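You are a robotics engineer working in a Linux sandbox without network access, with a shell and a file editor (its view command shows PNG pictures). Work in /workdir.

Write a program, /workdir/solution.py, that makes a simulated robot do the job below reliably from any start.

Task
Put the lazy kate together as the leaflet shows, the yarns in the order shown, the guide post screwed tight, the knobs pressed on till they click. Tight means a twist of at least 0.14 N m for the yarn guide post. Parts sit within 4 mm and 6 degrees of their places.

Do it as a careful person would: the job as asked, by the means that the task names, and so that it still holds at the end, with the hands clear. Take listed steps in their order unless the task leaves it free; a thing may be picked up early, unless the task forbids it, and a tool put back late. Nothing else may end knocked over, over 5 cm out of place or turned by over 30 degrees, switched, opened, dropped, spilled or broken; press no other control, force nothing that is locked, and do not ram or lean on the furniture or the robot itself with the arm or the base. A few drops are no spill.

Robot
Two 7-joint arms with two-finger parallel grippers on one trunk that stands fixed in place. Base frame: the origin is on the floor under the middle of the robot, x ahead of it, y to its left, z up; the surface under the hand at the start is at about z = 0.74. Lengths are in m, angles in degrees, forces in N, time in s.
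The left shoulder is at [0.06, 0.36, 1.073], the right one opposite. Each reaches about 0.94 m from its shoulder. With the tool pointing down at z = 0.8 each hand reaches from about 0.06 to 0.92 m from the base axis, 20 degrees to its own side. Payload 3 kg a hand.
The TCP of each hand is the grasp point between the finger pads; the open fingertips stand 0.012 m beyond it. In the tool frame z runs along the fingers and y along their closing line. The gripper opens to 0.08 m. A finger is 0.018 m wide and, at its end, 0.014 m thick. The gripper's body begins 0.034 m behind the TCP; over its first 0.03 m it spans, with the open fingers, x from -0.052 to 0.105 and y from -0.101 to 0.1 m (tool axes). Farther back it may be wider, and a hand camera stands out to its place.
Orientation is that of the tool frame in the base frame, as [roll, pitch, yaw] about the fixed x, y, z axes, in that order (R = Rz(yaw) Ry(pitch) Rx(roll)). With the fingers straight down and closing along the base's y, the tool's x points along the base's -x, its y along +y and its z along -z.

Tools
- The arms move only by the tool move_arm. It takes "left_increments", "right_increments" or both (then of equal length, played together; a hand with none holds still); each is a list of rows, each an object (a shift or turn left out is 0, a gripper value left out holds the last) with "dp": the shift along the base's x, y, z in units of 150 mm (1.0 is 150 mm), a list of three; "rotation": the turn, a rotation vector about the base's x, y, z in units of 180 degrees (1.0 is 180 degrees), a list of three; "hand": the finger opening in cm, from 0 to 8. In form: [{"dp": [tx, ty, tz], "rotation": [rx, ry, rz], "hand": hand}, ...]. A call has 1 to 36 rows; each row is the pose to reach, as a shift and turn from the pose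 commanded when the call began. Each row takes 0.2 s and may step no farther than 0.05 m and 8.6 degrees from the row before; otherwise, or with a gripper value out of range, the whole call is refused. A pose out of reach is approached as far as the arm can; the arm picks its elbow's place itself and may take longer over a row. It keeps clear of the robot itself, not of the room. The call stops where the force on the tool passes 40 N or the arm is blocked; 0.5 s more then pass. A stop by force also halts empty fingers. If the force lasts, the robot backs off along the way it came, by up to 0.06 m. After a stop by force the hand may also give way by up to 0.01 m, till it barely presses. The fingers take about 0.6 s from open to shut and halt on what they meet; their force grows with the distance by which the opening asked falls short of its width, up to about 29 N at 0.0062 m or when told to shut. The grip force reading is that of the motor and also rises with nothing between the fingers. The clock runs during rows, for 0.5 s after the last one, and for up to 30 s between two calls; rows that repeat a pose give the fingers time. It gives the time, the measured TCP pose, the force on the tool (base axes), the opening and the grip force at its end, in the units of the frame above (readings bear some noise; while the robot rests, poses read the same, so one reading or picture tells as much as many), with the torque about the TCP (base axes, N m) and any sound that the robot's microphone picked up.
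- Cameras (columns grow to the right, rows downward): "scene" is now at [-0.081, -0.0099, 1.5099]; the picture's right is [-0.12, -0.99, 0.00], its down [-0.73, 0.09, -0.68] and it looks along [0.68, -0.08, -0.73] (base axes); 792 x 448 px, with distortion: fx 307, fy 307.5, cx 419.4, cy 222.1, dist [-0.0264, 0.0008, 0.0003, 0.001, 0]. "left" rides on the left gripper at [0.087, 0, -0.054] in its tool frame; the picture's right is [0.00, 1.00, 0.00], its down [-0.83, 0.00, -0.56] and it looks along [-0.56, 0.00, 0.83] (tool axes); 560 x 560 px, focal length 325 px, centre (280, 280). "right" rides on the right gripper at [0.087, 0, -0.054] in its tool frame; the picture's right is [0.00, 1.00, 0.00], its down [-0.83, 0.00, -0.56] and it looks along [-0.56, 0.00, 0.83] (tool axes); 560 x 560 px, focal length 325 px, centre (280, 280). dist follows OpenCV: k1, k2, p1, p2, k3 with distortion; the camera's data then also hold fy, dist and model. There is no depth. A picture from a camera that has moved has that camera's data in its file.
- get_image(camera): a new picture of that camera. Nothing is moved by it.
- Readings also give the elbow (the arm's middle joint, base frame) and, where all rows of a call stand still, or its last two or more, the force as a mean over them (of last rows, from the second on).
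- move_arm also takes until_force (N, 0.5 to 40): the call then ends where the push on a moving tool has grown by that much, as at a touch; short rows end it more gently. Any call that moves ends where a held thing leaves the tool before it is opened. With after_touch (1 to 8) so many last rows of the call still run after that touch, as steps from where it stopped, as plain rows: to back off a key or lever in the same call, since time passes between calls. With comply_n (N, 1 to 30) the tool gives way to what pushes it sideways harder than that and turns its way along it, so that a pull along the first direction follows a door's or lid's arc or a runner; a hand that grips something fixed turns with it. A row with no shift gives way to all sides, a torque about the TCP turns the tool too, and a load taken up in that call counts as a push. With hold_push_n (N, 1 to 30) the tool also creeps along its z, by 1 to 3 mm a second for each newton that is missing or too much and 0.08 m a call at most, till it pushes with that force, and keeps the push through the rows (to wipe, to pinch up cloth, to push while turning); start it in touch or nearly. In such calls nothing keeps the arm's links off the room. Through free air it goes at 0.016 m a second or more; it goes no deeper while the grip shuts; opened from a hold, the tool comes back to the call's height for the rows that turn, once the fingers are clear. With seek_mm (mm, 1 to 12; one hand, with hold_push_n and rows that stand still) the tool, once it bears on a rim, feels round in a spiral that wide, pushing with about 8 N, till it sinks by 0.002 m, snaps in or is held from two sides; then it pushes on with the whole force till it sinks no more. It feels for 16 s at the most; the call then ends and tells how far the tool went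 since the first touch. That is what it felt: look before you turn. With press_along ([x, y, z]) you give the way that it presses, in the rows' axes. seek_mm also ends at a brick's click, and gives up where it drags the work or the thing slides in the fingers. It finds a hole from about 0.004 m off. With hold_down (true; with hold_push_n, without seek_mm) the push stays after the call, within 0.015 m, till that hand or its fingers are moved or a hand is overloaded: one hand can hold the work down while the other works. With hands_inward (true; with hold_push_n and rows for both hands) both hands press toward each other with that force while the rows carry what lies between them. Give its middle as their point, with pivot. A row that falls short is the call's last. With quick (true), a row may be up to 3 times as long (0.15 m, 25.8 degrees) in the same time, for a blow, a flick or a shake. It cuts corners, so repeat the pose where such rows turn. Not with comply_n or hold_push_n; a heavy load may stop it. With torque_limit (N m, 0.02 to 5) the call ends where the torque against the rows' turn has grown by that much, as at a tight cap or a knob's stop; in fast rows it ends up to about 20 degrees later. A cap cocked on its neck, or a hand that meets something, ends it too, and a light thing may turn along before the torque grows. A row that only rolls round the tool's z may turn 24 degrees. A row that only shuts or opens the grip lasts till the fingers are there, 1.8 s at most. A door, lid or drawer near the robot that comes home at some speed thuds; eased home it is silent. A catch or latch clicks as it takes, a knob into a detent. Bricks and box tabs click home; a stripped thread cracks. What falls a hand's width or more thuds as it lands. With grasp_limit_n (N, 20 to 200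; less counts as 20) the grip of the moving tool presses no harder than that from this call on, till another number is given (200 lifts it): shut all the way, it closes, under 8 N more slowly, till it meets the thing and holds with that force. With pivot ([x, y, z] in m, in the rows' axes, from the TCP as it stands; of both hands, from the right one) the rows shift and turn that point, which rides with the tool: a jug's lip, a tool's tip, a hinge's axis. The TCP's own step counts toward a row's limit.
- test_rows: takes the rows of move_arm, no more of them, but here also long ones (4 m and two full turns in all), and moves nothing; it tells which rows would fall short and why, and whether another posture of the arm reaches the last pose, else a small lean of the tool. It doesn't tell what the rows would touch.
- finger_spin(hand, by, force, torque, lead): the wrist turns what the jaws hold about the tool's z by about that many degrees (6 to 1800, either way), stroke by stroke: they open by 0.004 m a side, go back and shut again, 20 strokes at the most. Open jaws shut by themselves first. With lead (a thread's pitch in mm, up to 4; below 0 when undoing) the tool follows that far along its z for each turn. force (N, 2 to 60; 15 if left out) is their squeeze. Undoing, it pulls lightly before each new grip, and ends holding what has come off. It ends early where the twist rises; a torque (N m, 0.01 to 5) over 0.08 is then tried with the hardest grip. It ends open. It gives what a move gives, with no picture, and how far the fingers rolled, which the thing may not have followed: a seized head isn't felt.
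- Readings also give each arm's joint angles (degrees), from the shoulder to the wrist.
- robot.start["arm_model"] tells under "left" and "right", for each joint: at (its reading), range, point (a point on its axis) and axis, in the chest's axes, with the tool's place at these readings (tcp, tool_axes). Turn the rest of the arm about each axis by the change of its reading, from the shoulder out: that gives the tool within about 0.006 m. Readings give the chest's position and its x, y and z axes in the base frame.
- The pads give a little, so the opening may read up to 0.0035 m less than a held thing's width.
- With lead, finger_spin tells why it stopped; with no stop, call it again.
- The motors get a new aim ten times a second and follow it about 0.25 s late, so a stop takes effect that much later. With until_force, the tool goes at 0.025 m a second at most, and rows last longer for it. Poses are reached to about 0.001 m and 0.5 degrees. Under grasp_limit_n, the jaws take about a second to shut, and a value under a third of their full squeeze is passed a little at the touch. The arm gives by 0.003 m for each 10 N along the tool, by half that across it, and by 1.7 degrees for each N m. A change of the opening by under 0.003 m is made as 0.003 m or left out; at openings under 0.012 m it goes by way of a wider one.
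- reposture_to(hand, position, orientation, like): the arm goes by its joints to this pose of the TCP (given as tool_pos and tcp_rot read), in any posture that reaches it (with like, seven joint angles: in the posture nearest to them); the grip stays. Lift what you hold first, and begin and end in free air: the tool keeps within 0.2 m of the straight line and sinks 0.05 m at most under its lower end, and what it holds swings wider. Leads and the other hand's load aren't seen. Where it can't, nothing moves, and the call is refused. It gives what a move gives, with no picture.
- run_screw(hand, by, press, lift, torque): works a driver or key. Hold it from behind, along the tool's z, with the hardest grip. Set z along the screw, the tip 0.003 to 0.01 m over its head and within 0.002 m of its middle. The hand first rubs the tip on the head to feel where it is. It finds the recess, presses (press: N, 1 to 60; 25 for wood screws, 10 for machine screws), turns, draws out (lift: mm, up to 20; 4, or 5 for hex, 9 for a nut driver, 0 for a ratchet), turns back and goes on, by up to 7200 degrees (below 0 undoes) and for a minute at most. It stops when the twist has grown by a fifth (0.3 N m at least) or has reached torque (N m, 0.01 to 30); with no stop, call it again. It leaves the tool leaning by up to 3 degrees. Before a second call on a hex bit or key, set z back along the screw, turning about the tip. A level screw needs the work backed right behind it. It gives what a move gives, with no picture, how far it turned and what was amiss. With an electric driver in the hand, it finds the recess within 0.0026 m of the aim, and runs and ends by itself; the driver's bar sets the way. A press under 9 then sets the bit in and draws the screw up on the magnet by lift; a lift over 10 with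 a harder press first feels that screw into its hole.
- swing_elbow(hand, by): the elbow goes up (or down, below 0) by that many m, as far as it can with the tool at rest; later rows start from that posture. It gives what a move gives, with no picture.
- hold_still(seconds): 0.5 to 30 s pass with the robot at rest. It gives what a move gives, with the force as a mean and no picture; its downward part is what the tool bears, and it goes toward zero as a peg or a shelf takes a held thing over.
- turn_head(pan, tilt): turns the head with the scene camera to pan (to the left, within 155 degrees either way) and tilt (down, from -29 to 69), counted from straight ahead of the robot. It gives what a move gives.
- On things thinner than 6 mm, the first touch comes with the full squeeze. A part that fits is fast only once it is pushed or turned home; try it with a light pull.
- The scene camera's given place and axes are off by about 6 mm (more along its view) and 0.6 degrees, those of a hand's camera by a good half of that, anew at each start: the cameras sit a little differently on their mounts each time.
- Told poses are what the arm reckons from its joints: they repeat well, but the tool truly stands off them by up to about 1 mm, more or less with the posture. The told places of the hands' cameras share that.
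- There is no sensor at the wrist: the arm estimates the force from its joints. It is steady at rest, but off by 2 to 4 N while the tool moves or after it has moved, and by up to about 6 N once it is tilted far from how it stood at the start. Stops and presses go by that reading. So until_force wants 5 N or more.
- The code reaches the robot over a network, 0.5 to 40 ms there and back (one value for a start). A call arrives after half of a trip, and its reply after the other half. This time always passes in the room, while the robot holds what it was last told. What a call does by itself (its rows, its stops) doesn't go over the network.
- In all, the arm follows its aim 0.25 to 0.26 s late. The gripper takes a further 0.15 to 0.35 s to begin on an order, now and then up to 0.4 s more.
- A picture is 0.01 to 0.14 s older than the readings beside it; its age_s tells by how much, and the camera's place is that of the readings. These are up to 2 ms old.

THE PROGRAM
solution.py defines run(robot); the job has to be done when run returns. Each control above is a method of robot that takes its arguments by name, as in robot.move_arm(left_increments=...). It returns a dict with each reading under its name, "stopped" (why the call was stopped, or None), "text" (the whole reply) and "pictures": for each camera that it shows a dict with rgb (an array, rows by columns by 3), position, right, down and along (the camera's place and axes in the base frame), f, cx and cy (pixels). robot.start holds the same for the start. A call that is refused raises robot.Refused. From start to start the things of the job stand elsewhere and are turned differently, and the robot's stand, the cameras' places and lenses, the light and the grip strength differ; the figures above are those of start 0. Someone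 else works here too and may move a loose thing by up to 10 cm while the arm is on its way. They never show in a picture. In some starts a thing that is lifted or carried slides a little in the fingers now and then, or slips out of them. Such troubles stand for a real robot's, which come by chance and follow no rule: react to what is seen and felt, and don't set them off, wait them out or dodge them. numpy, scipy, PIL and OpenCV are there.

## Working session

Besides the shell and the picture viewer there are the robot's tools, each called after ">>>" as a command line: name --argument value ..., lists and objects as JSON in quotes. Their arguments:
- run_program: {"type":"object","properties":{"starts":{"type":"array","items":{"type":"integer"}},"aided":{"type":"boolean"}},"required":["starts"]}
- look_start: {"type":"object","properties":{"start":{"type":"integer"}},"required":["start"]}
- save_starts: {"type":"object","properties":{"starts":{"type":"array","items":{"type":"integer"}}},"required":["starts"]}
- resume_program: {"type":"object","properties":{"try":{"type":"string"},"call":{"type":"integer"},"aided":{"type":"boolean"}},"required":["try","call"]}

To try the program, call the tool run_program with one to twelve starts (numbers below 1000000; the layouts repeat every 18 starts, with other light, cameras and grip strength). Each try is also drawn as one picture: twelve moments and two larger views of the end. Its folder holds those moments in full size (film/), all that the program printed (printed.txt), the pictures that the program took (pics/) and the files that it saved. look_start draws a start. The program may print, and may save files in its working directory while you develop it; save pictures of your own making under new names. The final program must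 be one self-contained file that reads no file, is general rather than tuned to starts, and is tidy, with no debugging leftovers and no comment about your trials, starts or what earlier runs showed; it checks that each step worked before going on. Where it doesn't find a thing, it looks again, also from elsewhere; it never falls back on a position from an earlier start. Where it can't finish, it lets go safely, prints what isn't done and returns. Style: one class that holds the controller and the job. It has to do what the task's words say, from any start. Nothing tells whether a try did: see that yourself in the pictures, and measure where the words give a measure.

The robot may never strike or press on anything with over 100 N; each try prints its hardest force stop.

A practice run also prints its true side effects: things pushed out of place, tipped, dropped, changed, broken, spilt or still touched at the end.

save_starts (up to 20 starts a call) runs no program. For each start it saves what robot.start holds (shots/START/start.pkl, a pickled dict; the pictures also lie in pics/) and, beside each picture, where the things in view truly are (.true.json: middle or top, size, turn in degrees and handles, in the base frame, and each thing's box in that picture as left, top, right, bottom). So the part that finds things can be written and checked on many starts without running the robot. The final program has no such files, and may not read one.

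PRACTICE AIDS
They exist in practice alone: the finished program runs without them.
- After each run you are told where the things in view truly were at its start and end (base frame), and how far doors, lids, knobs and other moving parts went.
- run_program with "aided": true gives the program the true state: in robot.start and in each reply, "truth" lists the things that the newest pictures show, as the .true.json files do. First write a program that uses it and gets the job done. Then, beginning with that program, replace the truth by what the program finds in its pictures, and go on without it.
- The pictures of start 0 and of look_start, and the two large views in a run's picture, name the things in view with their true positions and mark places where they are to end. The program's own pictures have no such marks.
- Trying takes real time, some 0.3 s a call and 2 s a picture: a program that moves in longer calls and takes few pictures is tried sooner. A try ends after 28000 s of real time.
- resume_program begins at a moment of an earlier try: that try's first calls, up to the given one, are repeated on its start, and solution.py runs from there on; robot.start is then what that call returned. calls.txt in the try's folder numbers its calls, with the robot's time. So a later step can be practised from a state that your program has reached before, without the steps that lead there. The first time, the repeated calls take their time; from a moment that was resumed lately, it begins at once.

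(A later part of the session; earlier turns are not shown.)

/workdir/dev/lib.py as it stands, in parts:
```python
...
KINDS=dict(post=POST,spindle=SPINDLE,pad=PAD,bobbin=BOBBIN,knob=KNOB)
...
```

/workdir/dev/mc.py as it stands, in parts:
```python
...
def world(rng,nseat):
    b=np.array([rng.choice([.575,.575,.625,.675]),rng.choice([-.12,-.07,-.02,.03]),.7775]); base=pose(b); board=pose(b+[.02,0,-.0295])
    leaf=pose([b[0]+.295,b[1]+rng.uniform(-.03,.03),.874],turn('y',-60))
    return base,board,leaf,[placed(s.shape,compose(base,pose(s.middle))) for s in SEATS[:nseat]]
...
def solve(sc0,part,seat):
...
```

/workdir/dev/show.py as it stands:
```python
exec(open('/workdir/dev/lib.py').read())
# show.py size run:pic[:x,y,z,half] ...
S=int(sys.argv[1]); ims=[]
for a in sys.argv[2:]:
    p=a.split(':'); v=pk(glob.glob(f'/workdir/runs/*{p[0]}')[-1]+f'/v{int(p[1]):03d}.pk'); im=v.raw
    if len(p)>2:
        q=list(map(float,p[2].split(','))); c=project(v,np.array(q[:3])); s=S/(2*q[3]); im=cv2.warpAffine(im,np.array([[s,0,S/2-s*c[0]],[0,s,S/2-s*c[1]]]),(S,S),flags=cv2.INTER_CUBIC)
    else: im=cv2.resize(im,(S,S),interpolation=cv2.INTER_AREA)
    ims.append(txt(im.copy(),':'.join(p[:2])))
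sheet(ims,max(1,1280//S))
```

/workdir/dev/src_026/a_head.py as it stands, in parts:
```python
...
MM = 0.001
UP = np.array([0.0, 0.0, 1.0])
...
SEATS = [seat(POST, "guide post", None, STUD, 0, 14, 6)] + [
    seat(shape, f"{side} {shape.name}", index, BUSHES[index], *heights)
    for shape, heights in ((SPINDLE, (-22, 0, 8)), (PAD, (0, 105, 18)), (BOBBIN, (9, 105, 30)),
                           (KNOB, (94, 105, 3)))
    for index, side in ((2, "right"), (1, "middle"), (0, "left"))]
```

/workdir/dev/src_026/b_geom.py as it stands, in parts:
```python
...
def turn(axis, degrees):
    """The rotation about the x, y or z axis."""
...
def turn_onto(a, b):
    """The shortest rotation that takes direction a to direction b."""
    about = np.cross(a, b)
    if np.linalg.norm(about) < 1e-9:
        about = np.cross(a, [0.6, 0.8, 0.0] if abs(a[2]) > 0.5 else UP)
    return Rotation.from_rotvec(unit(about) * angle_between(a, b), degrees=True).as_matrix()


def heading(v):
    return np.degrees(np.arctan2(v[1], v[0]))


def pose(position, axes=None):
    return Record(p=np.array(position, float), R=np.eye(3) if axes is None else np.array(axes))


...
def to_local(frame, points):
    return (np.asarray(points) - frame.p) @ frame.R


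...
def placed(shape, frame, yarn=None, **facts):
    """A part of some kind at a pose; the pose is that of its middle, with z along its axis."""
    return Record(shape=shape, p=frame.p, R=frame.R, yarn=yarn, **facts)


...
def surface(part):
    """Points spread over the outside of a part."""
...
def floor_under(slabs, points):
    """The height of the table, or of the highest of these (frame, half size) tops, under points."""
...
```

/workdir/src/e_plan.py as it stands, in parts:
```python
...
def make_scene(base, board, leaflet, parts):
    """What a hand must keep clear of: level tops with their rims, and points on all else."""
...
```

```bash
cd /workdir; python3 dev/show.py 420 031_start210:100 031_start210:101 031_start210:102 031_start214:28 031_start214:116 031_start214:142; grep -v "^ *$" runs/031_start214/printed.txt | sed -n '/^\[142|27\]/,/PICKED/p' | sed 's/yNone //; s/, /,/g' | cut -c1-190
```

```text
[142|27]   lower: left [0.3,-0.3,-0.7] F [-1.3,-1.4,2.3] att [-15.0,-28.0,-0.0] right el26
[144|28]   lower: left [0.8,0.1,14.5] F [0.1,-2.4,1.4] att [-15.0,-28.0,-0.0] right el17
Setback: the fingers didn't get round the guide post
[153|29]   lower: left [0.6,-0.1,0.3] F [1.0,-0.6,1.5] att [16.0,4.0,-0.0] right el21
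[165|30]   lower: left [-0.3,-0.1,0.1] F [0.4,-0.9,2.1] att [120.0,4.0,0.0] right el0
[165|31]   refit 2 guide post [0.4994,-0.3548,0.7617] ax[-0.97,0.25,-0.0] s0.51/0.84 err[-0.3,-1.4,0.7] T91 lead 0.25
[180|31]   lower: left [0.0,-0.1,0.4] F [-0.1,-1.5,1.4] att [-14.0,-28.0,0.0] right el27
[183|32]   lower: left [-0.1,-0.2,-0.0] F [-0.9,-1.8,2.0] att [-14.0,-28.0,-0.0] right el35
[187|33]   held s0.62 [-13.0,-0.5,11.4] d [-1.7,-0.5,2.4] slant 62.0 (was 62.0) roll -0.2 err[-0.6,-0.7,-0.3] T91 TRUE[-4.7,0.3,6.6] T91
[187|33] PICKED guide post right gap 0.0249
```

View /workdir/dev/o.png

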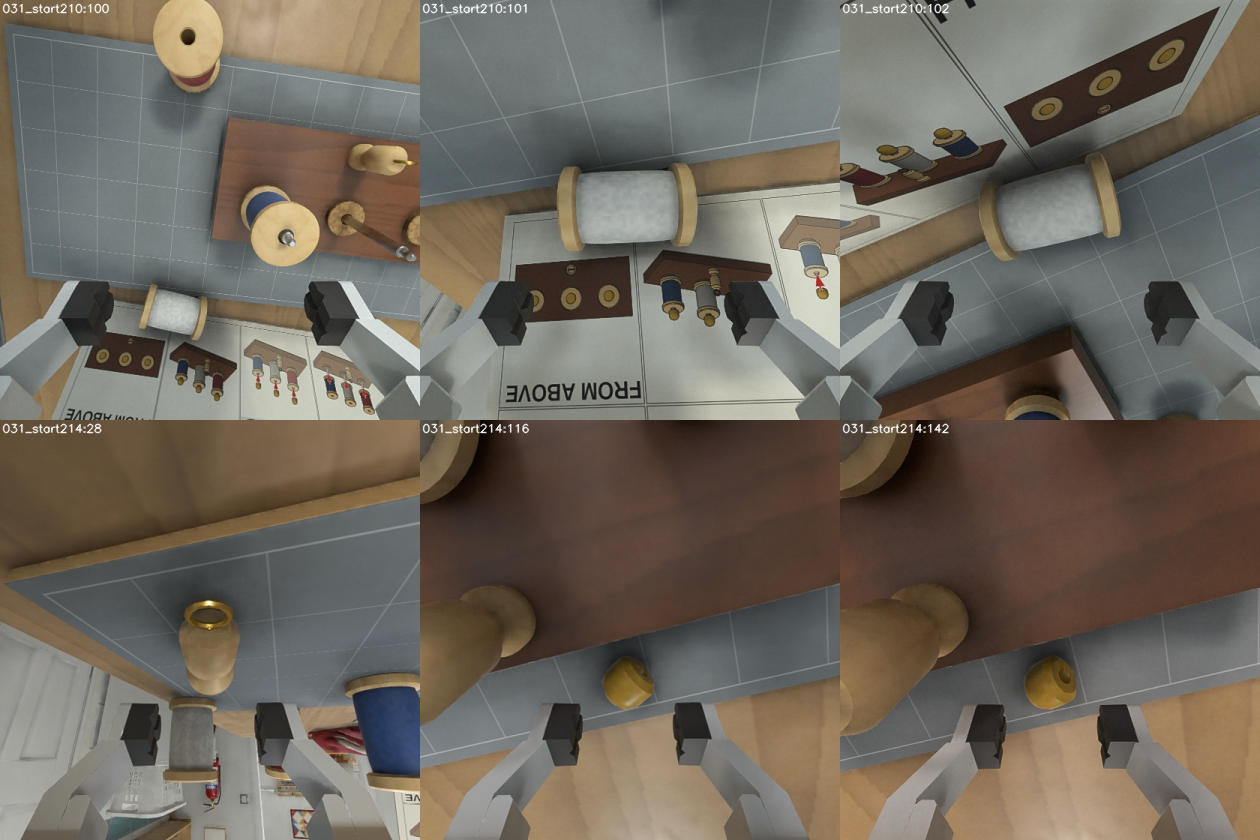

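```bash
cd /workdir; cat > dev/mg.py <<'EOF'
exec(open('/workdir/dev/mc.py').read().split("if __name__")[0])
def case(kind,wall,i):
    shape=KINDS[kind]; rng=np.random.default_rng(i)
    k=rng.choice([j for j,s in enumerate(SEATS) if s.shape is shape]); base,board,leaf,seated=world(rng,k)
    leaf.p[0]=base.p[0]+rng.uniform(.285,.318); leaf.p[1]=base.p[1]+rng.uniform(-.06,.06)
    sc=make_scene(base,board,leaf,seated); b=base.p
    for _ in range(200):
        s=rng.uniform(-1,1)
        p,d={'leaf':(b+[.17,.2*s,0],[1,0,0]),'far':(b+[.15,.13*s,0],[-1,0,0]),'near':(b+[-.15,.13*s,0],[1,0,0]),'side':(b+[.05*s,-.22,0],[0,1,0]),'rack':(b+[.02,.27+.06*s,0],[1,0,0])}[wall]
        d=np.array(d,float); axis=turn('z',heading(d)+rng.choice([90,-90])+rng.uniform(-5,5))@[1,0,0]
        if kind=='pad': axis=UP
        last=None
        for step in range(150):
            q=p+d*step*MM; q[2]=0; part=placed(shape,pose(q,turn_onto(UP,axis))); S=surface(part); q=q.copy(); q[2]=(floor_under(sc.slabs[1:2],S)-S[:,2]).max()
            part=placed(shape,pose(q,part.R)); S=surface(part)
            if (S[:,2]<floor_under(sc.slabs,S)-.001).any() or ((to_local(leaf,S)[:,2]<0.001)&(abs(S[:,1]-leaf.p[1])<.21)).any(): break
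            last=part
        if last is not None: return sc,last,SEATS[k]
def solve2(sc0,part,seat):
    steps=[]
    for k in range(3):
        r=solve(sc0,part,seat); steps+=r
        return steps
if __name__=='__main__':
    n=int(sys.argv[3])
    for kind in sys.argv[1].split(','):
        for wall in sys.argv[2].split(','):
            out=[]; t0=time.time()
            for i in range(n):
                sc,part,seat=case(kind,wall,i); r=solve(sc,part,seat)
                out.append(f'F{i}(x{sc.base.p[0]:.2f},y{part.p[1]-sc.base.p[1]:.2f})' if r[-1] in('FAIL','LOOP') else 'P' if 'PUSH' in r[-1] else 'g')
            print(kind,wall,' '.join(out),f'{(time.time()-t0)/n:.0f}s',flush=True)
EOF
(timeout 560 python3 dev/mg.py bobbin,knob leaf,far,near,side 6 > /tmp/a.txt 2>&1 &  timeout 560 python3 dev/mg.py post,spindle leaf,far,near,side 6 > /tmp/b.txt 2>&1; wait); cat /tmp/a.txt /tmp/b.txt
```

```text
bobbin leaf F0(x0.62,y0.17) F1(x0.62,y-0.03) F2(x0.57,y0.09) F3(x0.57,y-0.03) F4(x0.68,y-0.05) F5(x0.68,y-0.05) 10s
bobbin far g F1(x0.62,y-0.02) F2(x0.57,y0.06) F3(x0.57,y-0.02) F4(x0.68,y-0.03) F5(x0.68,y-0.03) 7s
bobbin near g g g g g g 5s
bobbin side g g g g g g 4s
knob leaf g F1(x0.62,y-0.03) g g F4(x0.68,y-0.05) g 14s
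knob far g F1(x0.62,y-0.02) g g F4(x0.68,y-0.03) F5(x0.68,y-0.03) 9s
knob near g g g g g g 9s
knob side g g g g g g 6s
post leaf F0(x0.68,y0.13) F1(x0.57,y-0.08) F2(x0.68,y0.04) F3(x0.68,y-0.16) F4(x0.62,y0.04) F5(x0.62,y-0.18) 5s
post far F0(x0.68,y0.08) P F2(x0.68,y0.03) P F4(x0.62,y0.03) F5(x0.62,y-0.12) 3s
post near P P P P P P 3s
post side P P P P P P 2s
spindle leaf P F1(x0.62,y-0.03) P F3(x0.57,y-0.03) F4(x0.68,y-0.05) F5(x0.68,y-0.05) 9s
spindle far P P P P F4(x0.68,y-0.03) P 8s
spindle near P F1(x0.62,y-0.02) F2(x0.57,y0.06) F3(x0.57,y-0.02) F4(x0.68,y-0.03) F5(x0.68,y-0.03) 8s
spindle side P P P P P P 9s
```

```bash
cd /workdir && ls && wc -l src/* && cat dev/build.sh
```

```text
dev
pics
runs
shots
solution.py
src
start0
   111 src/a_head.py
   230 src/b_geom.py
   161 src/c_view.py
   431 src/d_find.py
   515 src/e_plan.py
   696 src/f_job.py
  2144 total
#!/bin/sh
cd /workdir; if [ "$1" = final ]; then cat src/*.py > solution.py; else cat src/*.py dev/debug.py $1 > solution.py; fi; python3 -c "import ast;ast.parse(open('solution.py').read())"; wc -l solution.py
```

```bash
cd /workdir && cat src/a_head.py && cat src/e_plan.py
```

```text
"""Assemble a lazy kate: guide post, spindles, cork pads, yarn bobbins and end knobs.

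Each hand camera is calibrated on the brass bushes of the base. All loose parts are solids of
revolution, and are measured by fitting their outlines to the edges in the pictures, on the table
as well as in the fingers. Lengths are in m and angles in degrees unless a name says otherwise.
"""
from itertools import chain, combinations, islice, product
from types import SimpleNamespace as Record

import cv2
import numpy as np
from scipy.ndimage import maximum_filter
from scipy.optimize import least_squares
from scipy.spatial.transform import Rotation

MM = 0.001
UP = np.array([0.0, 0.0, 1.0])
TABLE_Z = 0.74

# ---------------------------------------------------------------------------- the kit
# Base, board and leaflet have their origins in the middle of their faces. x leads away from the
# stud, away from the robot and up the page; y leads to the left.
BASE_HALF = np.array([70.0, 150.0]) * MM
BASE_HEIGHT = 29.5 * MM
BUSHES = np.array([[22.0, 95.0, 0.0], [22.0, 0.0, 0.0], [22.0, -95.0, 0.0]]) * MM
BUSH_RADIUS = 9 * MM
BUSH_DEPTH = 22 * MM
STUD = np.array([-48.0, 0.0, 0.0]) * MM
BOARD_HALF = np.array([155.0, 400.0]) * MM
BOARD_HEIGHT = 8 * MM
RACK_HALF = np.array([18.0, 80.0]) * MM
RACK_SLOTS = np.array([[90.0, 215.0, 26.0], [90.0, 270.0, 26.0], [90.0, 325.0, 26.0]]) * MM
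LEAFLET_HALF = np.array([150.0, 210.0]) * MM
LEAFLET_SLOPE = 60.0
LEAFLET_YARNS = np.array([[-66.0, -29.0, 0.0], [-71.0, -52.5, 0.0], [-76.0, -76.0, 0.0]]) * MM
EYELET = Record(height=65.5 * MM, radius=7.8 * MM, wire=1.3 * MM)
THREAD_OVERRUN = 14.0       # how far past whole turns the post goes, from its first thread to tight


def solid(name, profile, length, width, grip, **facts):
    """A kind of part, from the (radius, height) corners of its outline, listed from its foot.

    length is from foot to top, width is what the fingers span, and grip is the height at which
    they take it from the top and from the side; all are given in mm. rests are the ways its axis
    may point at rest. tone is its colour (see tone_at) on the (radius, height) rings in skin.
    crease is the least bend of its outline that shows as an edge, and slant is how far from its
    axis the fingers may point while it is put in its place. sure is the score of an outline from
    which on it is hardly ever mistaken.
    """
    corners = np.array(profile, float) * MM
    run = np.roll(corners, -1, axis=0) - corners
    normals = np.c_[run[:, 1], -run[:, 0]] / np.linalg.norm(run, axis=1)[:, None]
    cell = 0.25 * MM
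    size = np.ceil(corners.max(axis=0) / cell).astype(int) + 1
    section = np.zeros((size[1], size[0]), np.uint8)
    cv2.fillPoly(section, [np.round(corners / cell).astype(np.int32)], 1)
    return Record(name=name, corners=corners, normals=normals, section=section, cell=cell,
                  radius=corners[:, 0].max(), height=corners[:, 1].max(), length=length * MM,
                  width=width * MM, grip=np.array(grip) * MM, **facts)


def leaning(lean, step, span=360):
    """Directions that lean so far from the vertical, in steps round the compass."""
    a, b = np.radians(lean), np.radians(np.arange(0, span, step))
    return list(np.c_[np.sin(a) * np.cos(b), np.sin(a) * np.sin(b), np.full(len(b), np.cos(a))])


POST = solid("guide post",
             [(3, 0), (13.8, 0), (13.8, 7.8), (9.2, 13.8), (9.2, 19.6), (13, 25.6), (13, 49.8),
              (8.4, 55), (0, 55), (0, 12), (3, 12)],
             length=55, width=26, grip=(44, 37), count=1, reversible=False, slant=15, crease=60,
             rests=[UP] + leaning(90, 12), sure=0.57, tone=(0.21, 0.36),
             skin=[(14.3, 4), (9.7, 17), (13.5, 30), (13.5, 45), (7, 55.5)])
SPINDLE = solid("spindle",
                [(0, 0), (4, 0), (5, 1), (5, 115), (3.4, 116), (2.7, 116), (2.7, 122.5),
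                 (3.6, 124.6), (2.2, 127), (0, 127)],
                length=127, width=10, grip=(100, 85), count=3, reversible=False, slant=87,
                crease=60, rests=[UP], sure=0.36, tone=None, skin=[])
PAD = solid("cork pad", [(5.6, 0), (20.8, 0), (20.8, 7.5), (5.6, 7.5)],
            length=9, width=42, grip=(13.7, 9), count=3, reversible=True, slant=35, crease=60,
            rests=[UP] + leaning(18, 90), sure=0.48, tone=(0.28, 0.41),
            skin=[(14, -0.5), (14, 8)])
BOBBIN = solid("bobbin",
               [(5.5, 0), (28, 0), (28, 7.3), (23.9, 7.3), (23.9, 70.4), (28, 70.4), (28, 77.7),
                (5.5, 77.7)],
               length=80, width=56, grip=(73, 75), count=3, reversible=True, slant=35, crease=60,
               rests=[UP] + leaning(13, 90) + leaning(90, 12, 180), sure=0.42, tone=(0.20, 0.34),
               skin=[(17, -0.5), (28.5, 3.6), (28.5, 74), (17, 78.2)])
KNOB = solid("knob",
             [(4, 0), (8.9, 0), (12.2, 2.8), (12.2, 13.8), (10.75, 18), (8.4, 20.5), (4.4, 22.2),
              (0, 22.2), (0, 13), (4, 13)],
             length=22.3, width=24.5, grip=(13.5, 10.5), count=3, reversible=False, slant=87,
             crease=30, rests=[UP, -UP] + leaning(90, 45), sure=0.44, tone=(0.25, 0.84),
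             skin=[(7, -0.5), (12.7, 8), (7, 21.7)])


def seat(shape, name, index, place, foot, mouth, entry):
    """A part's place on the base.

    foot is the height in mm of its foot there, mouth that at which its foot meets the stud, bush
    or spindle, and entry is how far past the mouth it is sure to be on its way home.
    """
    return Record(shape=shape, name=name, index=index, entry=entry * MM, travel=(mouth - foot) * MM,
                  middle=place + UP * (foot * MM + shape.length / 2), mouth=place + UP * mouth * MM)


SEATS = [seat(POST, "guide post", None, STUD, 0, 14, 6)] + [
    seat(shape, f"{side} {shape.name}", index, BUSHES[index], *heights)
    for shape, heights in ((SPINDLE, (-22, 0, 8)), (PAD, (0, 105, 18)), (BOBBIN, (9, 105, 30)),
                           (KNOB, (94, 105, 3)))
    for index, side in ((2, "right"), (1, "middle"), (0, "left"))]


# ---------------------------------------------------------------------------- reach and room
DOWN = np.diag([-1.0, 1.0, -1.0])
LENS = np.array([0.087, 0.0, -0.054])
SIGHT = unit(np.array([-0.56, 0.0, 0.83]))
FULL_STRETCH = 0.715
WIDE_OPEN = 80 * MM
FINGERTIP = 12 * MM
SAFE_Z = TABLE_Z + BOARD_HEIGHT + BOBBIN.length + 8 * MM    # clear of parts wherever they stand


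def attitude(yaw, tilt, roll=0.0):
    """The tool's axes; with all angles 0 it points down, and a tilt above 0 raises its camera."""
    return turn("z", yaw) @ turn("y", tilt) @ turn("x", roll) @ DOWN


def easy_yaw(hand, point):
    """The tool's yaw at a point for which the last joint is in the middle of its range."""
    return heading(point - hand.shoulder) - 45.0 * hand.side


def angles_of(hand, tool):
    """Yaw, tilt and roll of the tool, with the yaw counted the way the wrist can turn."""
    axes, easy = tool.R @ DOWN, easy_yaw(hand, tool.p)
    return np.array([easy + (heading(axes[:, 0]) - easy + 180.0) % 360.0 - 180.0,
                     -np.degrees(np.arcsin(axes[2, 0])), heading(axes[2, :0:-1])])


def to_wrist(hand, tool):
    """The line from the shoulder to the wrist."""
    z = tool.R[:, 2]
    flange = tool.p - 0.207 * z - hand.shoulder
    return flange - 0.088 * unit(flange - (flange @ z) * z)


def stretch(hand, tool):
    return np.linalg.norm(to_wrist(hand, tool))


def elbow_lean(hand):
    """How far the elbow has swung away from its highest place."""
    line = to_wrist(hand, hand.tool)
    return angle_between(np.cross(line, hand.elbow - hand.shoulder), np.cross(line, UP))


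def strain(hand, tool):
    """How awkward a pose is for the arm; infinite beyond its range."""
    twist = abs(angles_of(hand, tool)[0] - easy_yaw(hand, tool.p))
    reach = stretch(hand, tool)
    if twist > 157.0 or reach > FULL_STRETCH:
        return np.inf
    line = tool.p - 0.207 * tool.R[:, 2] - hand.shoulder
    side = unit(np.cross(UP, line))
    if tool.R[:, 2] @ unit(np.cross(line, side)) > 0.3 * abs(tool.R[:, 2] @ side) - 0.22:
        return np.inf       # the wrist would have to bend over backward
    backward = tool.R[:, 2] @ unit((hand.shoulder - tool.p) * [1, 1, 0])
    return (twist / 140.0) ** 4 + max(reach - 0.66, 0.0) / 0.035 + 5.0 * max(backward - 0.4, 0.0)


def effort(hand, tool):
    """How far a pose is from where the hand is now."""
    swing = np.abs(angles_of(hand, tool) - angles_of(hand, hand.tool)).sum()
    return np.linalg.norm(tool.p - hand.tool.p) + swing / 300.0


def much_alike(a, b):
    return np.linalg.norm(a.p - b.p) < 25 * MM and np.linalg.norm(turn_between(a, b)) < 25.0


def within_reach(hand, tool):
    """A pose, drawn toward the shoulder if it is too far for the arm."""
    excess = max(stretch(hand, tool) - FULL_STRETCH, 0.0)
    return shifted(tool, 1.05 * excess * unit((hand.shoulder - tool.p) * [1, 1, 0]))


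def sweep(hand, start, goal, step=10 * MM):
    """Closely spaced tool poses that lead from start to goal."""
    a, b = angles_of(hand, start), angles_of(hand, goal)
    count = int(max(np.linalg.norm(goal.p - start.p) / step, np.abs(b - a).sum() / 3.9)) + 1
    return [within_reach(hand, pose(start.p + (goal.p - start.p) * t, attitude(*(a + (b - a) * t))))
            for t in np.arange(1, count + 1) / count]


def path_through(hand, waypoints, step):
    """The poses for the rows of a move, with a pause at each waypoint so that no corner is cut."""
    path = [hand.tool]
    for goal in waypoints:
        poses = sweep(hand, path[-1], goal, min(step, 10 * MM))
        for this, following in zip(poses, poses[1:]):
            if (np.linalg.norm(following.p - path[-1].p) > step
                    or np.linalg.norm(turn_between(path[-1], following)) > 8.0):
                path.append(this)
        path += [poses[-1]] * 2
    return path[1:]


def rows_for(hand, path):
    """The rows for some poses; their turns grow on smoothly beyond half a circle."""
    rows, last = [], np.zeros(3)
    for tool in path:
        short = turn_between(hand.tool, tool) / 180.0
        last = min((short, short - 2.0 * unit(short)), key=lambda way: np.linalg.norm(way - last))
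        rows.append({"dp": ((tool.p - hand.tool.p) / 0.15).tolist(), "rotation": last.tolist()})
    return rows


def stacked(groups):
    return np.vstack([np.zeros((0, 3))] + [points.reshape(-1, 3) for points in groups])


def make_scene(base, board, leaflet, parts):
    """What a hand must keep clear of: level tops with their rims, and points on all else."""
    slabs, holes, points = [], [], [surface(part) for part in parts]
    if base:
        slabs.append((base, BASE_HALF))
        holes.append(to_world(base, np.vstack([BUSHES, STUD])))
    if board:
        slabs += [(board, BOARD_HALF), (compose(board, pose(RACK_SLOTS[1])), RACK_HALF)]
        holes.append(to_world(board, RACK_SLOTS))
    if leaflet:
        points.append(to_world(leaflet, level_grid((0, 0), LEAFLET_HALF + 5 * MM, 0, 10 * MM)))
    rims = [to_world(frame, rectangle(half, 4 * MM)[0]) for frame, half in slabs]
    return Record(base=base, board=board, leaflet=leaflet, parts=parts, slabs=slabs,
                  rims=stacked(rims), holes=stacked(holes), points=stacked(points))


def without(scene, part, *others):
    """The scene without one part, and with some others."""
    parts = [p for p in scene.parts if p is not part] + list(others)
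    return make_scene(scene.base, scene.board, scene.leaflet, parts)


def things_above(scene, height):
    """Points on all things, but only on those rims that are higher than some height."""
    return np.vstack([scene.points, scene.rims[scene.rims[:, 2] > height]])


def room(scene, tool, gap, held=None):
    """The space left between the hand, with what it holds, and the things; -1 if it is too low."""
    boxes = hand_boxes(gap)
    low, high = boxes[:, 0].T, boxes[:, 1].T
    margins = np.array([1, 1, 1, 1, 2.5, 3, 3, 3, 3, 5, 10]) * MM

    def space(points):
        x, y, z = local = tool.R.T @ (points - tool.p).T
        local = local[:, None, (np.abs(x) < 0.15) & (np.abs(y) < 0.15) & (z < 55 * MM)]
        outside = np.maximum(low[..., None] - local, local - high[..., None]).max(axis=0)
        return (outside - margins[:, None]).min(initial=40 * MM)

    corners = to_world(tool, box_corners(boxes))
    heights = corners[..., 2] - floor_under(scene.slabs, corners) - margins[:, None]
    if heights.min() < 0 or space(scene.rims) < 0:
        return -1.0
    if held is None:
        return space(scene.points)
    part, shape = compose(tool, held), held.shape
    if part.p[2] - drop_of(shape, part.R[:, 2]) < floor_under(scene.slabs, part.p) + 5 * MM:
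        return -1.0
    local = to_local(part, np.vstack([scene.points, scene.rims]))
    outside = np.maximum(np.hypot(local[:, 0], local[:, 1]) - shape.radius,
                         np.abs(local[:, 2]) - shape.length / 2)
    return min(space(scene.points), outside.min())


def crowding(space):
    """The cost of having so little space; infinite if there is none."""
    return np.inf if space < 0 else 2.0 * np.exp(-space / (4 * MM))


def underside(tool, gap, held=None):
    """The height of the lowest point of the hand and of what it holds."""
    height = to_world(tool, box_corners(hand_boxes(gap)))[..., 2].min()
    if held is None:
        return height
    part = compose(tool, held)
    return min(height, part.p[2] - drop_of(held.shape, part.R[:, 2]))


def lifted(tool, gap, held):
    """A pose raised as far as needed to be clear of parts that have been moved unseen."""
    return shifted(tool, max(SAFE_Z - underside(tool, gap, held), 0.0) * UP)


def route(scene, hand, goal, gap):
    """Waypoints of the lowest clear and safe way to a pose, or None."""
    def clear(tool):
        at_end = min(np.linalg.norm((tool.p - end.p)[:2]) for end in (hand.tool, goal)) < 30 * MM
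        return (underside(tool, gap, hand.held) > SAFE_Z - 6 * MM
                and room(scene, tool, gap, hand.held) >= (near_end if at_end else midway))

    least = min(room(scene, tool, gap, hand.held) for tool in (hand.tool, goal))
    near_end, midway = min(0.7 * least, least, 8 * MM), (24 if hand.held else 12) * MM * (least > 0)
    for height in [None] + list(np.arange(max(hand.tool.p[2], goal.p[2]), 1.16, 0.02)):
        over = [within_reach(hand, pose([*tool.p[:2], height], tool.R))
                for tool in (hand.tool, goal) if height]
        legs = list(zip([hand.tool] + over, over + [goal]))
        if all(clear(tool) for a, b in legs for tool in sweep(hand, a, b)):
            return [b for a, b in legs
                    if b is goal or abs(b.p - a.p).max() > MM or not np.allclose(a.R, b.R)]
    return None


def by_cost(plans):
    return sorted((plan for plan in plans if np.isfinite(plan.cost)), key=lambda plan: plan.cost)


def best_first(plans, further_cost, batch=25):
    """Yield the usable ones of some ranked plans, roughly from the cheapest on.

    further_cost completes a plan. That is slow, so it is done batch by batch.
    """
    def usable():
        for plan in plans:
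            plan.cost += further_cost(plan)
            if np.isfinite(plan.cost):
                yield plan

    source = usable()
    while chosen := by_cost(islice(source, batch)):
        yield from chosen


# ---------------------------------------------------------------------------- plans
# A plan is a record with a cost and the tool poses to go through.
def aimed(target, yaw, tilt, distance):
    """The tool pose whose camera looks at a point from so far away."""
    axes = attitude(yaw, tilt)
    return pose(target - axes @ (distance * SIGHT + LENS), axes)


def overview_plans(hand, target, yaw, tilt, distance):
    """A look from higher up than anything on the board, and looks from near there."""
    for more_yaw, farther in product((0, 15, -15), (0.0, 0.06)):
        tool = aimed(target, yaw + more_yaw, tilt, distance + farther)
        sight = tool.R @ SIGHT
        tool = shifted(tool, sight * max(TABLE_Z + 0.17 - tool.p[2], 0.0) / sight[2])
        yield Record(poses=[within_reach(hand, tool)])


def look_plans(scene, hand, part, radius, earlier):
    """Poses that give a clear, close look at a part from another side than the earlier views."""
    target = part.p

    def further_cost(plan):
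        tool = plan.poses[0]
        line = to_world(tool, LENS) - target
        offsets = things_above(scene, target[2] + 8 * MM) - target
        along = offsets @ unit(line)
        aside = np.linalg.norm(offsets - np.outer(along, unit(line)), axis=1)
        blocking = (along > 0) & (along < np.linalg.norm(line)) & (aside < radius)
        blocking &= np.hypot(offsets[:, 0], offsets[:, 1]) > radius + 5 * MM
        space = min(room(scene, shifted(tool, -drop * UP), WIDE_OPEN) for drop in (0.0, 12 * MM))
        return (crowding(space - 8 * MM) + min(blocking.sum() / 6, 3.0)
                + 10.0 * share_walled_off(scene, target + line, part))

    plans = []
    for yaw, tilt, far in product(range(-135, 136, 15), (-20, -8, 4, 16, 30), (1, 1.3, 1.7, 2.2)):
        tool = aimed(target, easy_yaw(hand, target) + yaw, tilt, far * (0.13 + 1.5 * radius))
        apart = min([angle_between(tool.R @ SIGHT, view.camera.R[:, 2]) for view in earlier] + [45])
        cost = 1.5 * (far - 1) + (45 - apart) / 10 + abs(tilt - 4) / 40
        plans.append(Record(cost=cost + strain(hand, tool) + effort(hand, tool), poses=[tool]))
    return best_first(by_cost(plans), further_cost)


def slant_of(held):
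    """The tool's tilt at which a held part is upright."""
    return np.degrees(np.arctan2(held.R[0, 2], -held.R[2, 2]))


def holding(held, place, yaw, lean=0.0):
    """The tool pose that has a held part standing on a point, leaning so far from upright."""
    hanging = DOWN @ held.R[:, 2]
    axis = turn("z", heading(hanging)) @ turn("y", lean) @ UP
    axes = turn("z", yaw) @ turn_onto(hanging, axis) @ DOWN
    return pose(place + UP * drop_of(held.shape, axis) - axes @ held.p, axes)


def fit_to_insert(held):
    return abs(slant_of(held)) < held.shape.slant and abs(held.R[1, 2]) < 0.2


def opening_for(shape):
    return shape.width + 14 * MM


def clear_above(tool, top):
    """A pose raised so that the fingertips are well above some height."""
    return shifted(tool, UP * max(top + FINGERTIP + 15 * MM - tool.p[2], 20 * MM))


def insert_plans(scene, hand, held, seat):
    """Ways to see a seat from both sides of the held part, and then to lower the part into it."""
    shape, mouth = held.shape, to_world(scene.base, seat.mouth)

    def further_cost(plan):
        over = holding(held, mouth, plan.yaw)
        for plan.depth in np.arange(seat.travel, seat.entry, -2 * MM):
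            home = shifted(over, -plan.depth * UP)
            space = room(scene, home, opening_for(shape))
            if space > 0 or not (shape is PAD or shape is SPINDLE):
                break
        aside = over.R[:, 1] * (shape.radius + 20 * MM)
        for rise in np.arange(20 * MM, 0.14 if space > 0 else 0.0, 15 * MM):
            looks = [within_reach(hand, shifted(over, rise * UP + s * aside)) for s in (1, -1)]
            if min(room(scene, p, shape.width, held) for p in sweep(hand, *looks)) > 8 * MM:
                plan.poses = looks + [over, home]
                cost = 0.0 if shape is PAD else crowding(space) + 100.0 * (seat.travel - plan.depth)
                return cost + strain(hand, home) + 10.0 * rise
        return np.inf

    plans = []
    in_line = heading(scene.base.R[:, 1]) - heading(holding(held, mouth, 0.0).R @ held.R[:, 0])
    in_line += THREAD_OVERRUN if shape is POST else 0.0
    for turned in range(0, 360, 15) if fit_to_insert(held) else ():
        tool = holding(held, mouth, in_line + turned)
        eyelet_askew = abs(np.sin(np.radians(turned))) if shape is POST else 0.0
        plans.append(Record(cost=strain(hand, tool) + effort(hand, tool) + 8.0 * eyelet_askew,
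                            yaw=in_line + turned))
    return best_first(by_cost(plans), further_cost, 8)


def free_spots(scene, shape):
    """Level places where a part could be stood for a moment."""
    spots = []
    for frame, half in scene.slabs:
        reach = np.maximum(half - 20 * MM, 0.0)
        lines = [np.linspace(-r, r, 1 + int(np.ceil(r / (17 * MM)))) for r in reach]
        grid = to_world(frame, [(x, y, 0.0) for x, y in product(*lines)])
        things = things_above(scene, frame.p[2] + 10 * MM)
        for spot in grid[floor_under(scene.slabs, grid) < frame.p[2] + MM]:
            if (np.linalg.norm((things - spot)[:, :2], axis=1).min() > shape.radius + 22 * MM
                    and np.linalg.norm(scene.holes - spot, axis=1).min() > shape.radius + 12 * MM):
                spots.append(spot)
    return spots


def rest_plans(scene, hand, held, spots, goal):
    """Ways to set a part down, on its foot or else on its side, on the way to a goal."""
    shape = held.shape
    leans = {POST.name: (0, 90), SPINDLE.name: (90,), PAD.name: (0,), BOBBIN.name: (0, 90),
             KNOB.name: (0, 8, 16, 85, 92, 180)}[shape.name]

    def further_cost(plan):
        tool = shifted(plan.tool, plan.spot)
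        plan.poses = [shifted(tool, 25 * MM * UP), tool]
        cost = strain(hand, tool)
        return cost + crowding(room(scene, tool, opening_for(shape))) if cost < np.inf else cost

    plans = []
    for lean, yaw in product(leans, range(0, 360, 15)):
        tool = holding(held, 2.5 * MM * UP, yaw, lean)
        lowest = underside(tool, 0.0)
        axis = at_rest(tool.R @ held.R[:, 2])
        rest = pose(UP * drop_of(shape, axis), turn_onto(UP, axis))
        for spot in spots:
            if spot[2] + lowest > TABLE_Z and tool.R[2, 2] < -0.2:
                way = np.linalg.norm(spot - hand.tool.p) + 2.0 * np.linalg.norm(spot - goal)
                plans.append(Record(cost=lean / 16 + 3.0 * way, spot=spot, yaw=yaw, lean=lean,
                                    tool=tool, after=placed(shape, shifted(rest, spot), held.yarn)))
    return best_first(by_cost(plans), further_cost, 100)


def grasp_plans(scene, hand, part, slants, as_ball=False):
    """Ways to take a part with the fingers at these angles to its axis, or to the vertical."""
    shape = part.shape
    top, lying = surface(part)[:, 2].max(), abs(part.R[2, 2]) < 0.5
    thin = lying and shape is SPINDLE

    def cost_with(plan, gap):
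        for shallower in MM * np.arange(12 if thin else 9 if lying else 7):
            tool = shifted(plan.tool, -shallower * plan.tool.R[:, 2])
            space = room(scene, tool, gap)
            if space > 0:
                plan.poses, plan.gap = [clear_above(tool, top), tool], gap
                plan.held = placed(shape, relative(tool, plan.frame), part.yarn)
                if min(room(scene, p, gap) for p in sweep(hand, tool, plan.poses[0])) > 0:
                    return shallower / (4 * MM) + crowding(space)
            elif -1 < space < -6 * MM:
                break
        return np.inf

    def further_cost(plan):
        cost = cost_with(plan, opening_for(shape))
        return cost if cost < np.inf else 3.0 + cost_with(plan, shape.width + 8 * MM)

    plans = []
    ends = (0, 180) if shape.reversible and lying else (0,)
    lower = np.array([0, 15, 45, 65, -15, -25] if thin else [0]) * MM
    for end, slant, spin in product(ends, slants, range(0, 360, 15)):
        frame = pose(part.p, part.R @ turn("x", end))
        axis = UP if as_ball else frame.R[:, 2]
        axes = turn_onto(UP, axis) @ attitude(heading(axis) + spin, slant)
        tilt = angle_between(axes[:, 2], -UP)
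        along = shape.grip[1] + (shape.grip[0] - shape.grip[1]) * np.cos(np.radians(slant))
        for down in lower if tilt < 50 and abs(axes[2, 1]) < 0.3 else ():
            tool = pose(part.p + axis * (along - down - shape.length / 2), axes)
            cost = (angle_between(axes[:, 2], -frame.R[:, 2]) / 15 + (tilt / 35) ** 2
                    + 4.0 * abs(axes[2, 1]) + 30.0 * abs(down))
            plans.append(Record(cost=cost + strain(hand, tool) + effort(hand, tool), tool=tool,
                                frame=frame))
    return best_first(by_cost(plans), further_cost)


def followed_by(grasps, next_plans):
    """Those grasps after which there is a way to go on."""
    onward = {}

    def further_cost(plan):
        grip = (*np.round(plan.held.R[:, 2], 2), *np.round(plan.held.p / (10 * MM)))
        if grip not in onward:
            onward[grip] = min([p.cost for p in islice(next_plans(plan.held), 1)] + [np.inf])
        return onward[grip]

    return best_first(grasps, further_cost)


def direct_plans(scene, hand, part, seat):
    """Grasps from which this hand can put a part straight into its seat."""
    slants = [s for s in (0, 10, -10, 18, -18, 24, -24, 30, -30, 46, -46, 62, 66, 75, 82)
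              if abs(s) < part.shape.slant - 3]
    others = without(scene, part)
    return followed_by(grasp_plans(scene, hand, part, slants),
                       lambda held: insert_plans(others, hand, held, seat))


def staging_plans(scene, hands, hand, held, seat):
    """Ways to set a part down so that it is better placed for being taken again."""
    def onward(plan, taker):
        later = without(scene, None, plan.after)
        if plan.lean < held.shape.slant + 30:
            return direct_plans(later, taker, plan.after, seat)
        return grasp_plans(later, taker, plan.after, (plan.lean - 28, plan.lean - 25))

    verdicts = {}
    goal = to_world(scene.base, seat.middle)
    for plan in rest_plans(scene, hand, held, free_spots(scene, held.shape), goal):
        key = (*plan.spot, *np.round(plan.after.R[:, 2], 1))
        if key not in verdicts:
            verdicts[key] = any(any(onward(plan, taker)) for taker in hands)
        if verdicts[key]:
            yield plan


def aside_plans(scene, hand, held, blocked):
    """Ways to set a part down on the board, well away from a point where it was in the way."""
    spots = [spot for spot in free_spots(scene, held.shape)
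             if spot[2] < scene.board.p[2] + MM and np.linalg.norm(spot - blocked) > 0.17]
    return rest_plans(scene, hand, held, spots, hand.tool.p)


def indirect_plans(scene, hand, part, set_down_plans):
    """Grasps from which this hand can set a part down again."""
    slants = [0, 10, -10, 20, -20, 30, -30, -44, 62, 65, 72, 90, -90, 152, 156, -134]
    grasps = grasp_plans(scene, hand, part, slants)
    if part.shape is KNOB and part.R[2, 2] < 0.97:
        grasps = chain(grasps, grasp_plans(scene, hand, part, range(-28, 29, 4), as_ball=True))
    others = without(scene, part)
    return followed_by(grasps, lambda held: set_down_plans(others, hand, held))


def can_be_gripped(scene, hands, part):
    return any(any(grasp_plans(scene, hand, part, (0, 20, -20, 62, 90))) for hand in hands)


def open_ways(scene, hands, part):
    """Straight shifts that take a part to where it can be gripped, with no step up on the way."""
    skin = surface(part)
    floor = floor_under(scene.slabs, skin).min()

    def share_in_walls(points):
        return np.mean(floor_under(scene.slabs, points) > floor + 2 * MM)

    rolls = abs(part.R[2, 2]) < 0.5 and part.shape.length > 2 * part.shape.radius
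    for direction in np.array(leaning(90, 15)) @ scene.base.R.T:
        if rolls and abs(direction @ part.R[:, 2]) < 0.85:
            continue
        for shift in np.outer(np.arange(10, 220, 10) * MM, direction):
            if share_in_walls(skin + shift) > share_in_walls(skin) + 0.04:
                break
            there = placed(part.shape, shifted(part, shift))
            if can_be_gripped(without(scene, part, there), hands, there):
                yield shift + 20 * MM * direction
                break


def push_plans(scene, hand, part, ways):
    """Strokes of the shut fingertips that push a part along one of these ways."""
    others, skin = without(scene, part), surface(part)
    floor = floor_under(scene.slabs, skin).min()

    def further_cost(plan):
        behind = -np.min((skin - part.p) @ unit(plan.way))
        tool = shifted(plan.tool, (floor + 3 * MM - underside(plan.tool, 0.0)) * UP)
        for back in behind + np.arange(12, 40, 3) * MM:
            start = shifted(tool, -back * unit(plan.way))
            if room(scene, start, 0.0) > 2 * MM:
                plan.poses = [clear_above(start, skin[:, 2].max()), start, shifted(start, plan.way)]
                cost = crowding(room(others, plan.poses[2], 0.0))
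                cost += sum(strain(hand, p) for p in plan.poses[1:])
                stroke = sweep(hand, *plan.poses[1:]) if cost < np.inf else ()
                return cost if all(room(others, p, 0.0) > 0.5 * MM for p in stroke) else np.inf
        return np.inf

    plans = []
    thick = part.shape.radius > KNOB.radius     # the fingers' sloping backs would wedge it down
    for way, aside, yaw, tilt, roll in product(ways, (0, 4, -4, 8, -8, 12, -12),
                                               range(0, 360, 180 if thick else 90),
                                               (0, 10, -10, 25, -25), (0, 15, -15)):
        tool = pose(part.p + aside * MM * unit(np.cross(UP, way)),
                    attitude(heading(way) + yaw, tilt, roll))
        if tool.R[:, 2] @ unit(way) > (0.1 if thick else -0.01):
            cost = abs(aside) / 3 + abs(tilt) / 20 + abs(roll) / 10
            plans.append(Record(cost=cost + np.linalg.norm(way) / (30 * MM), way=way, tool=tool))
    return best_first(by_cost(plans), further_cost)
```

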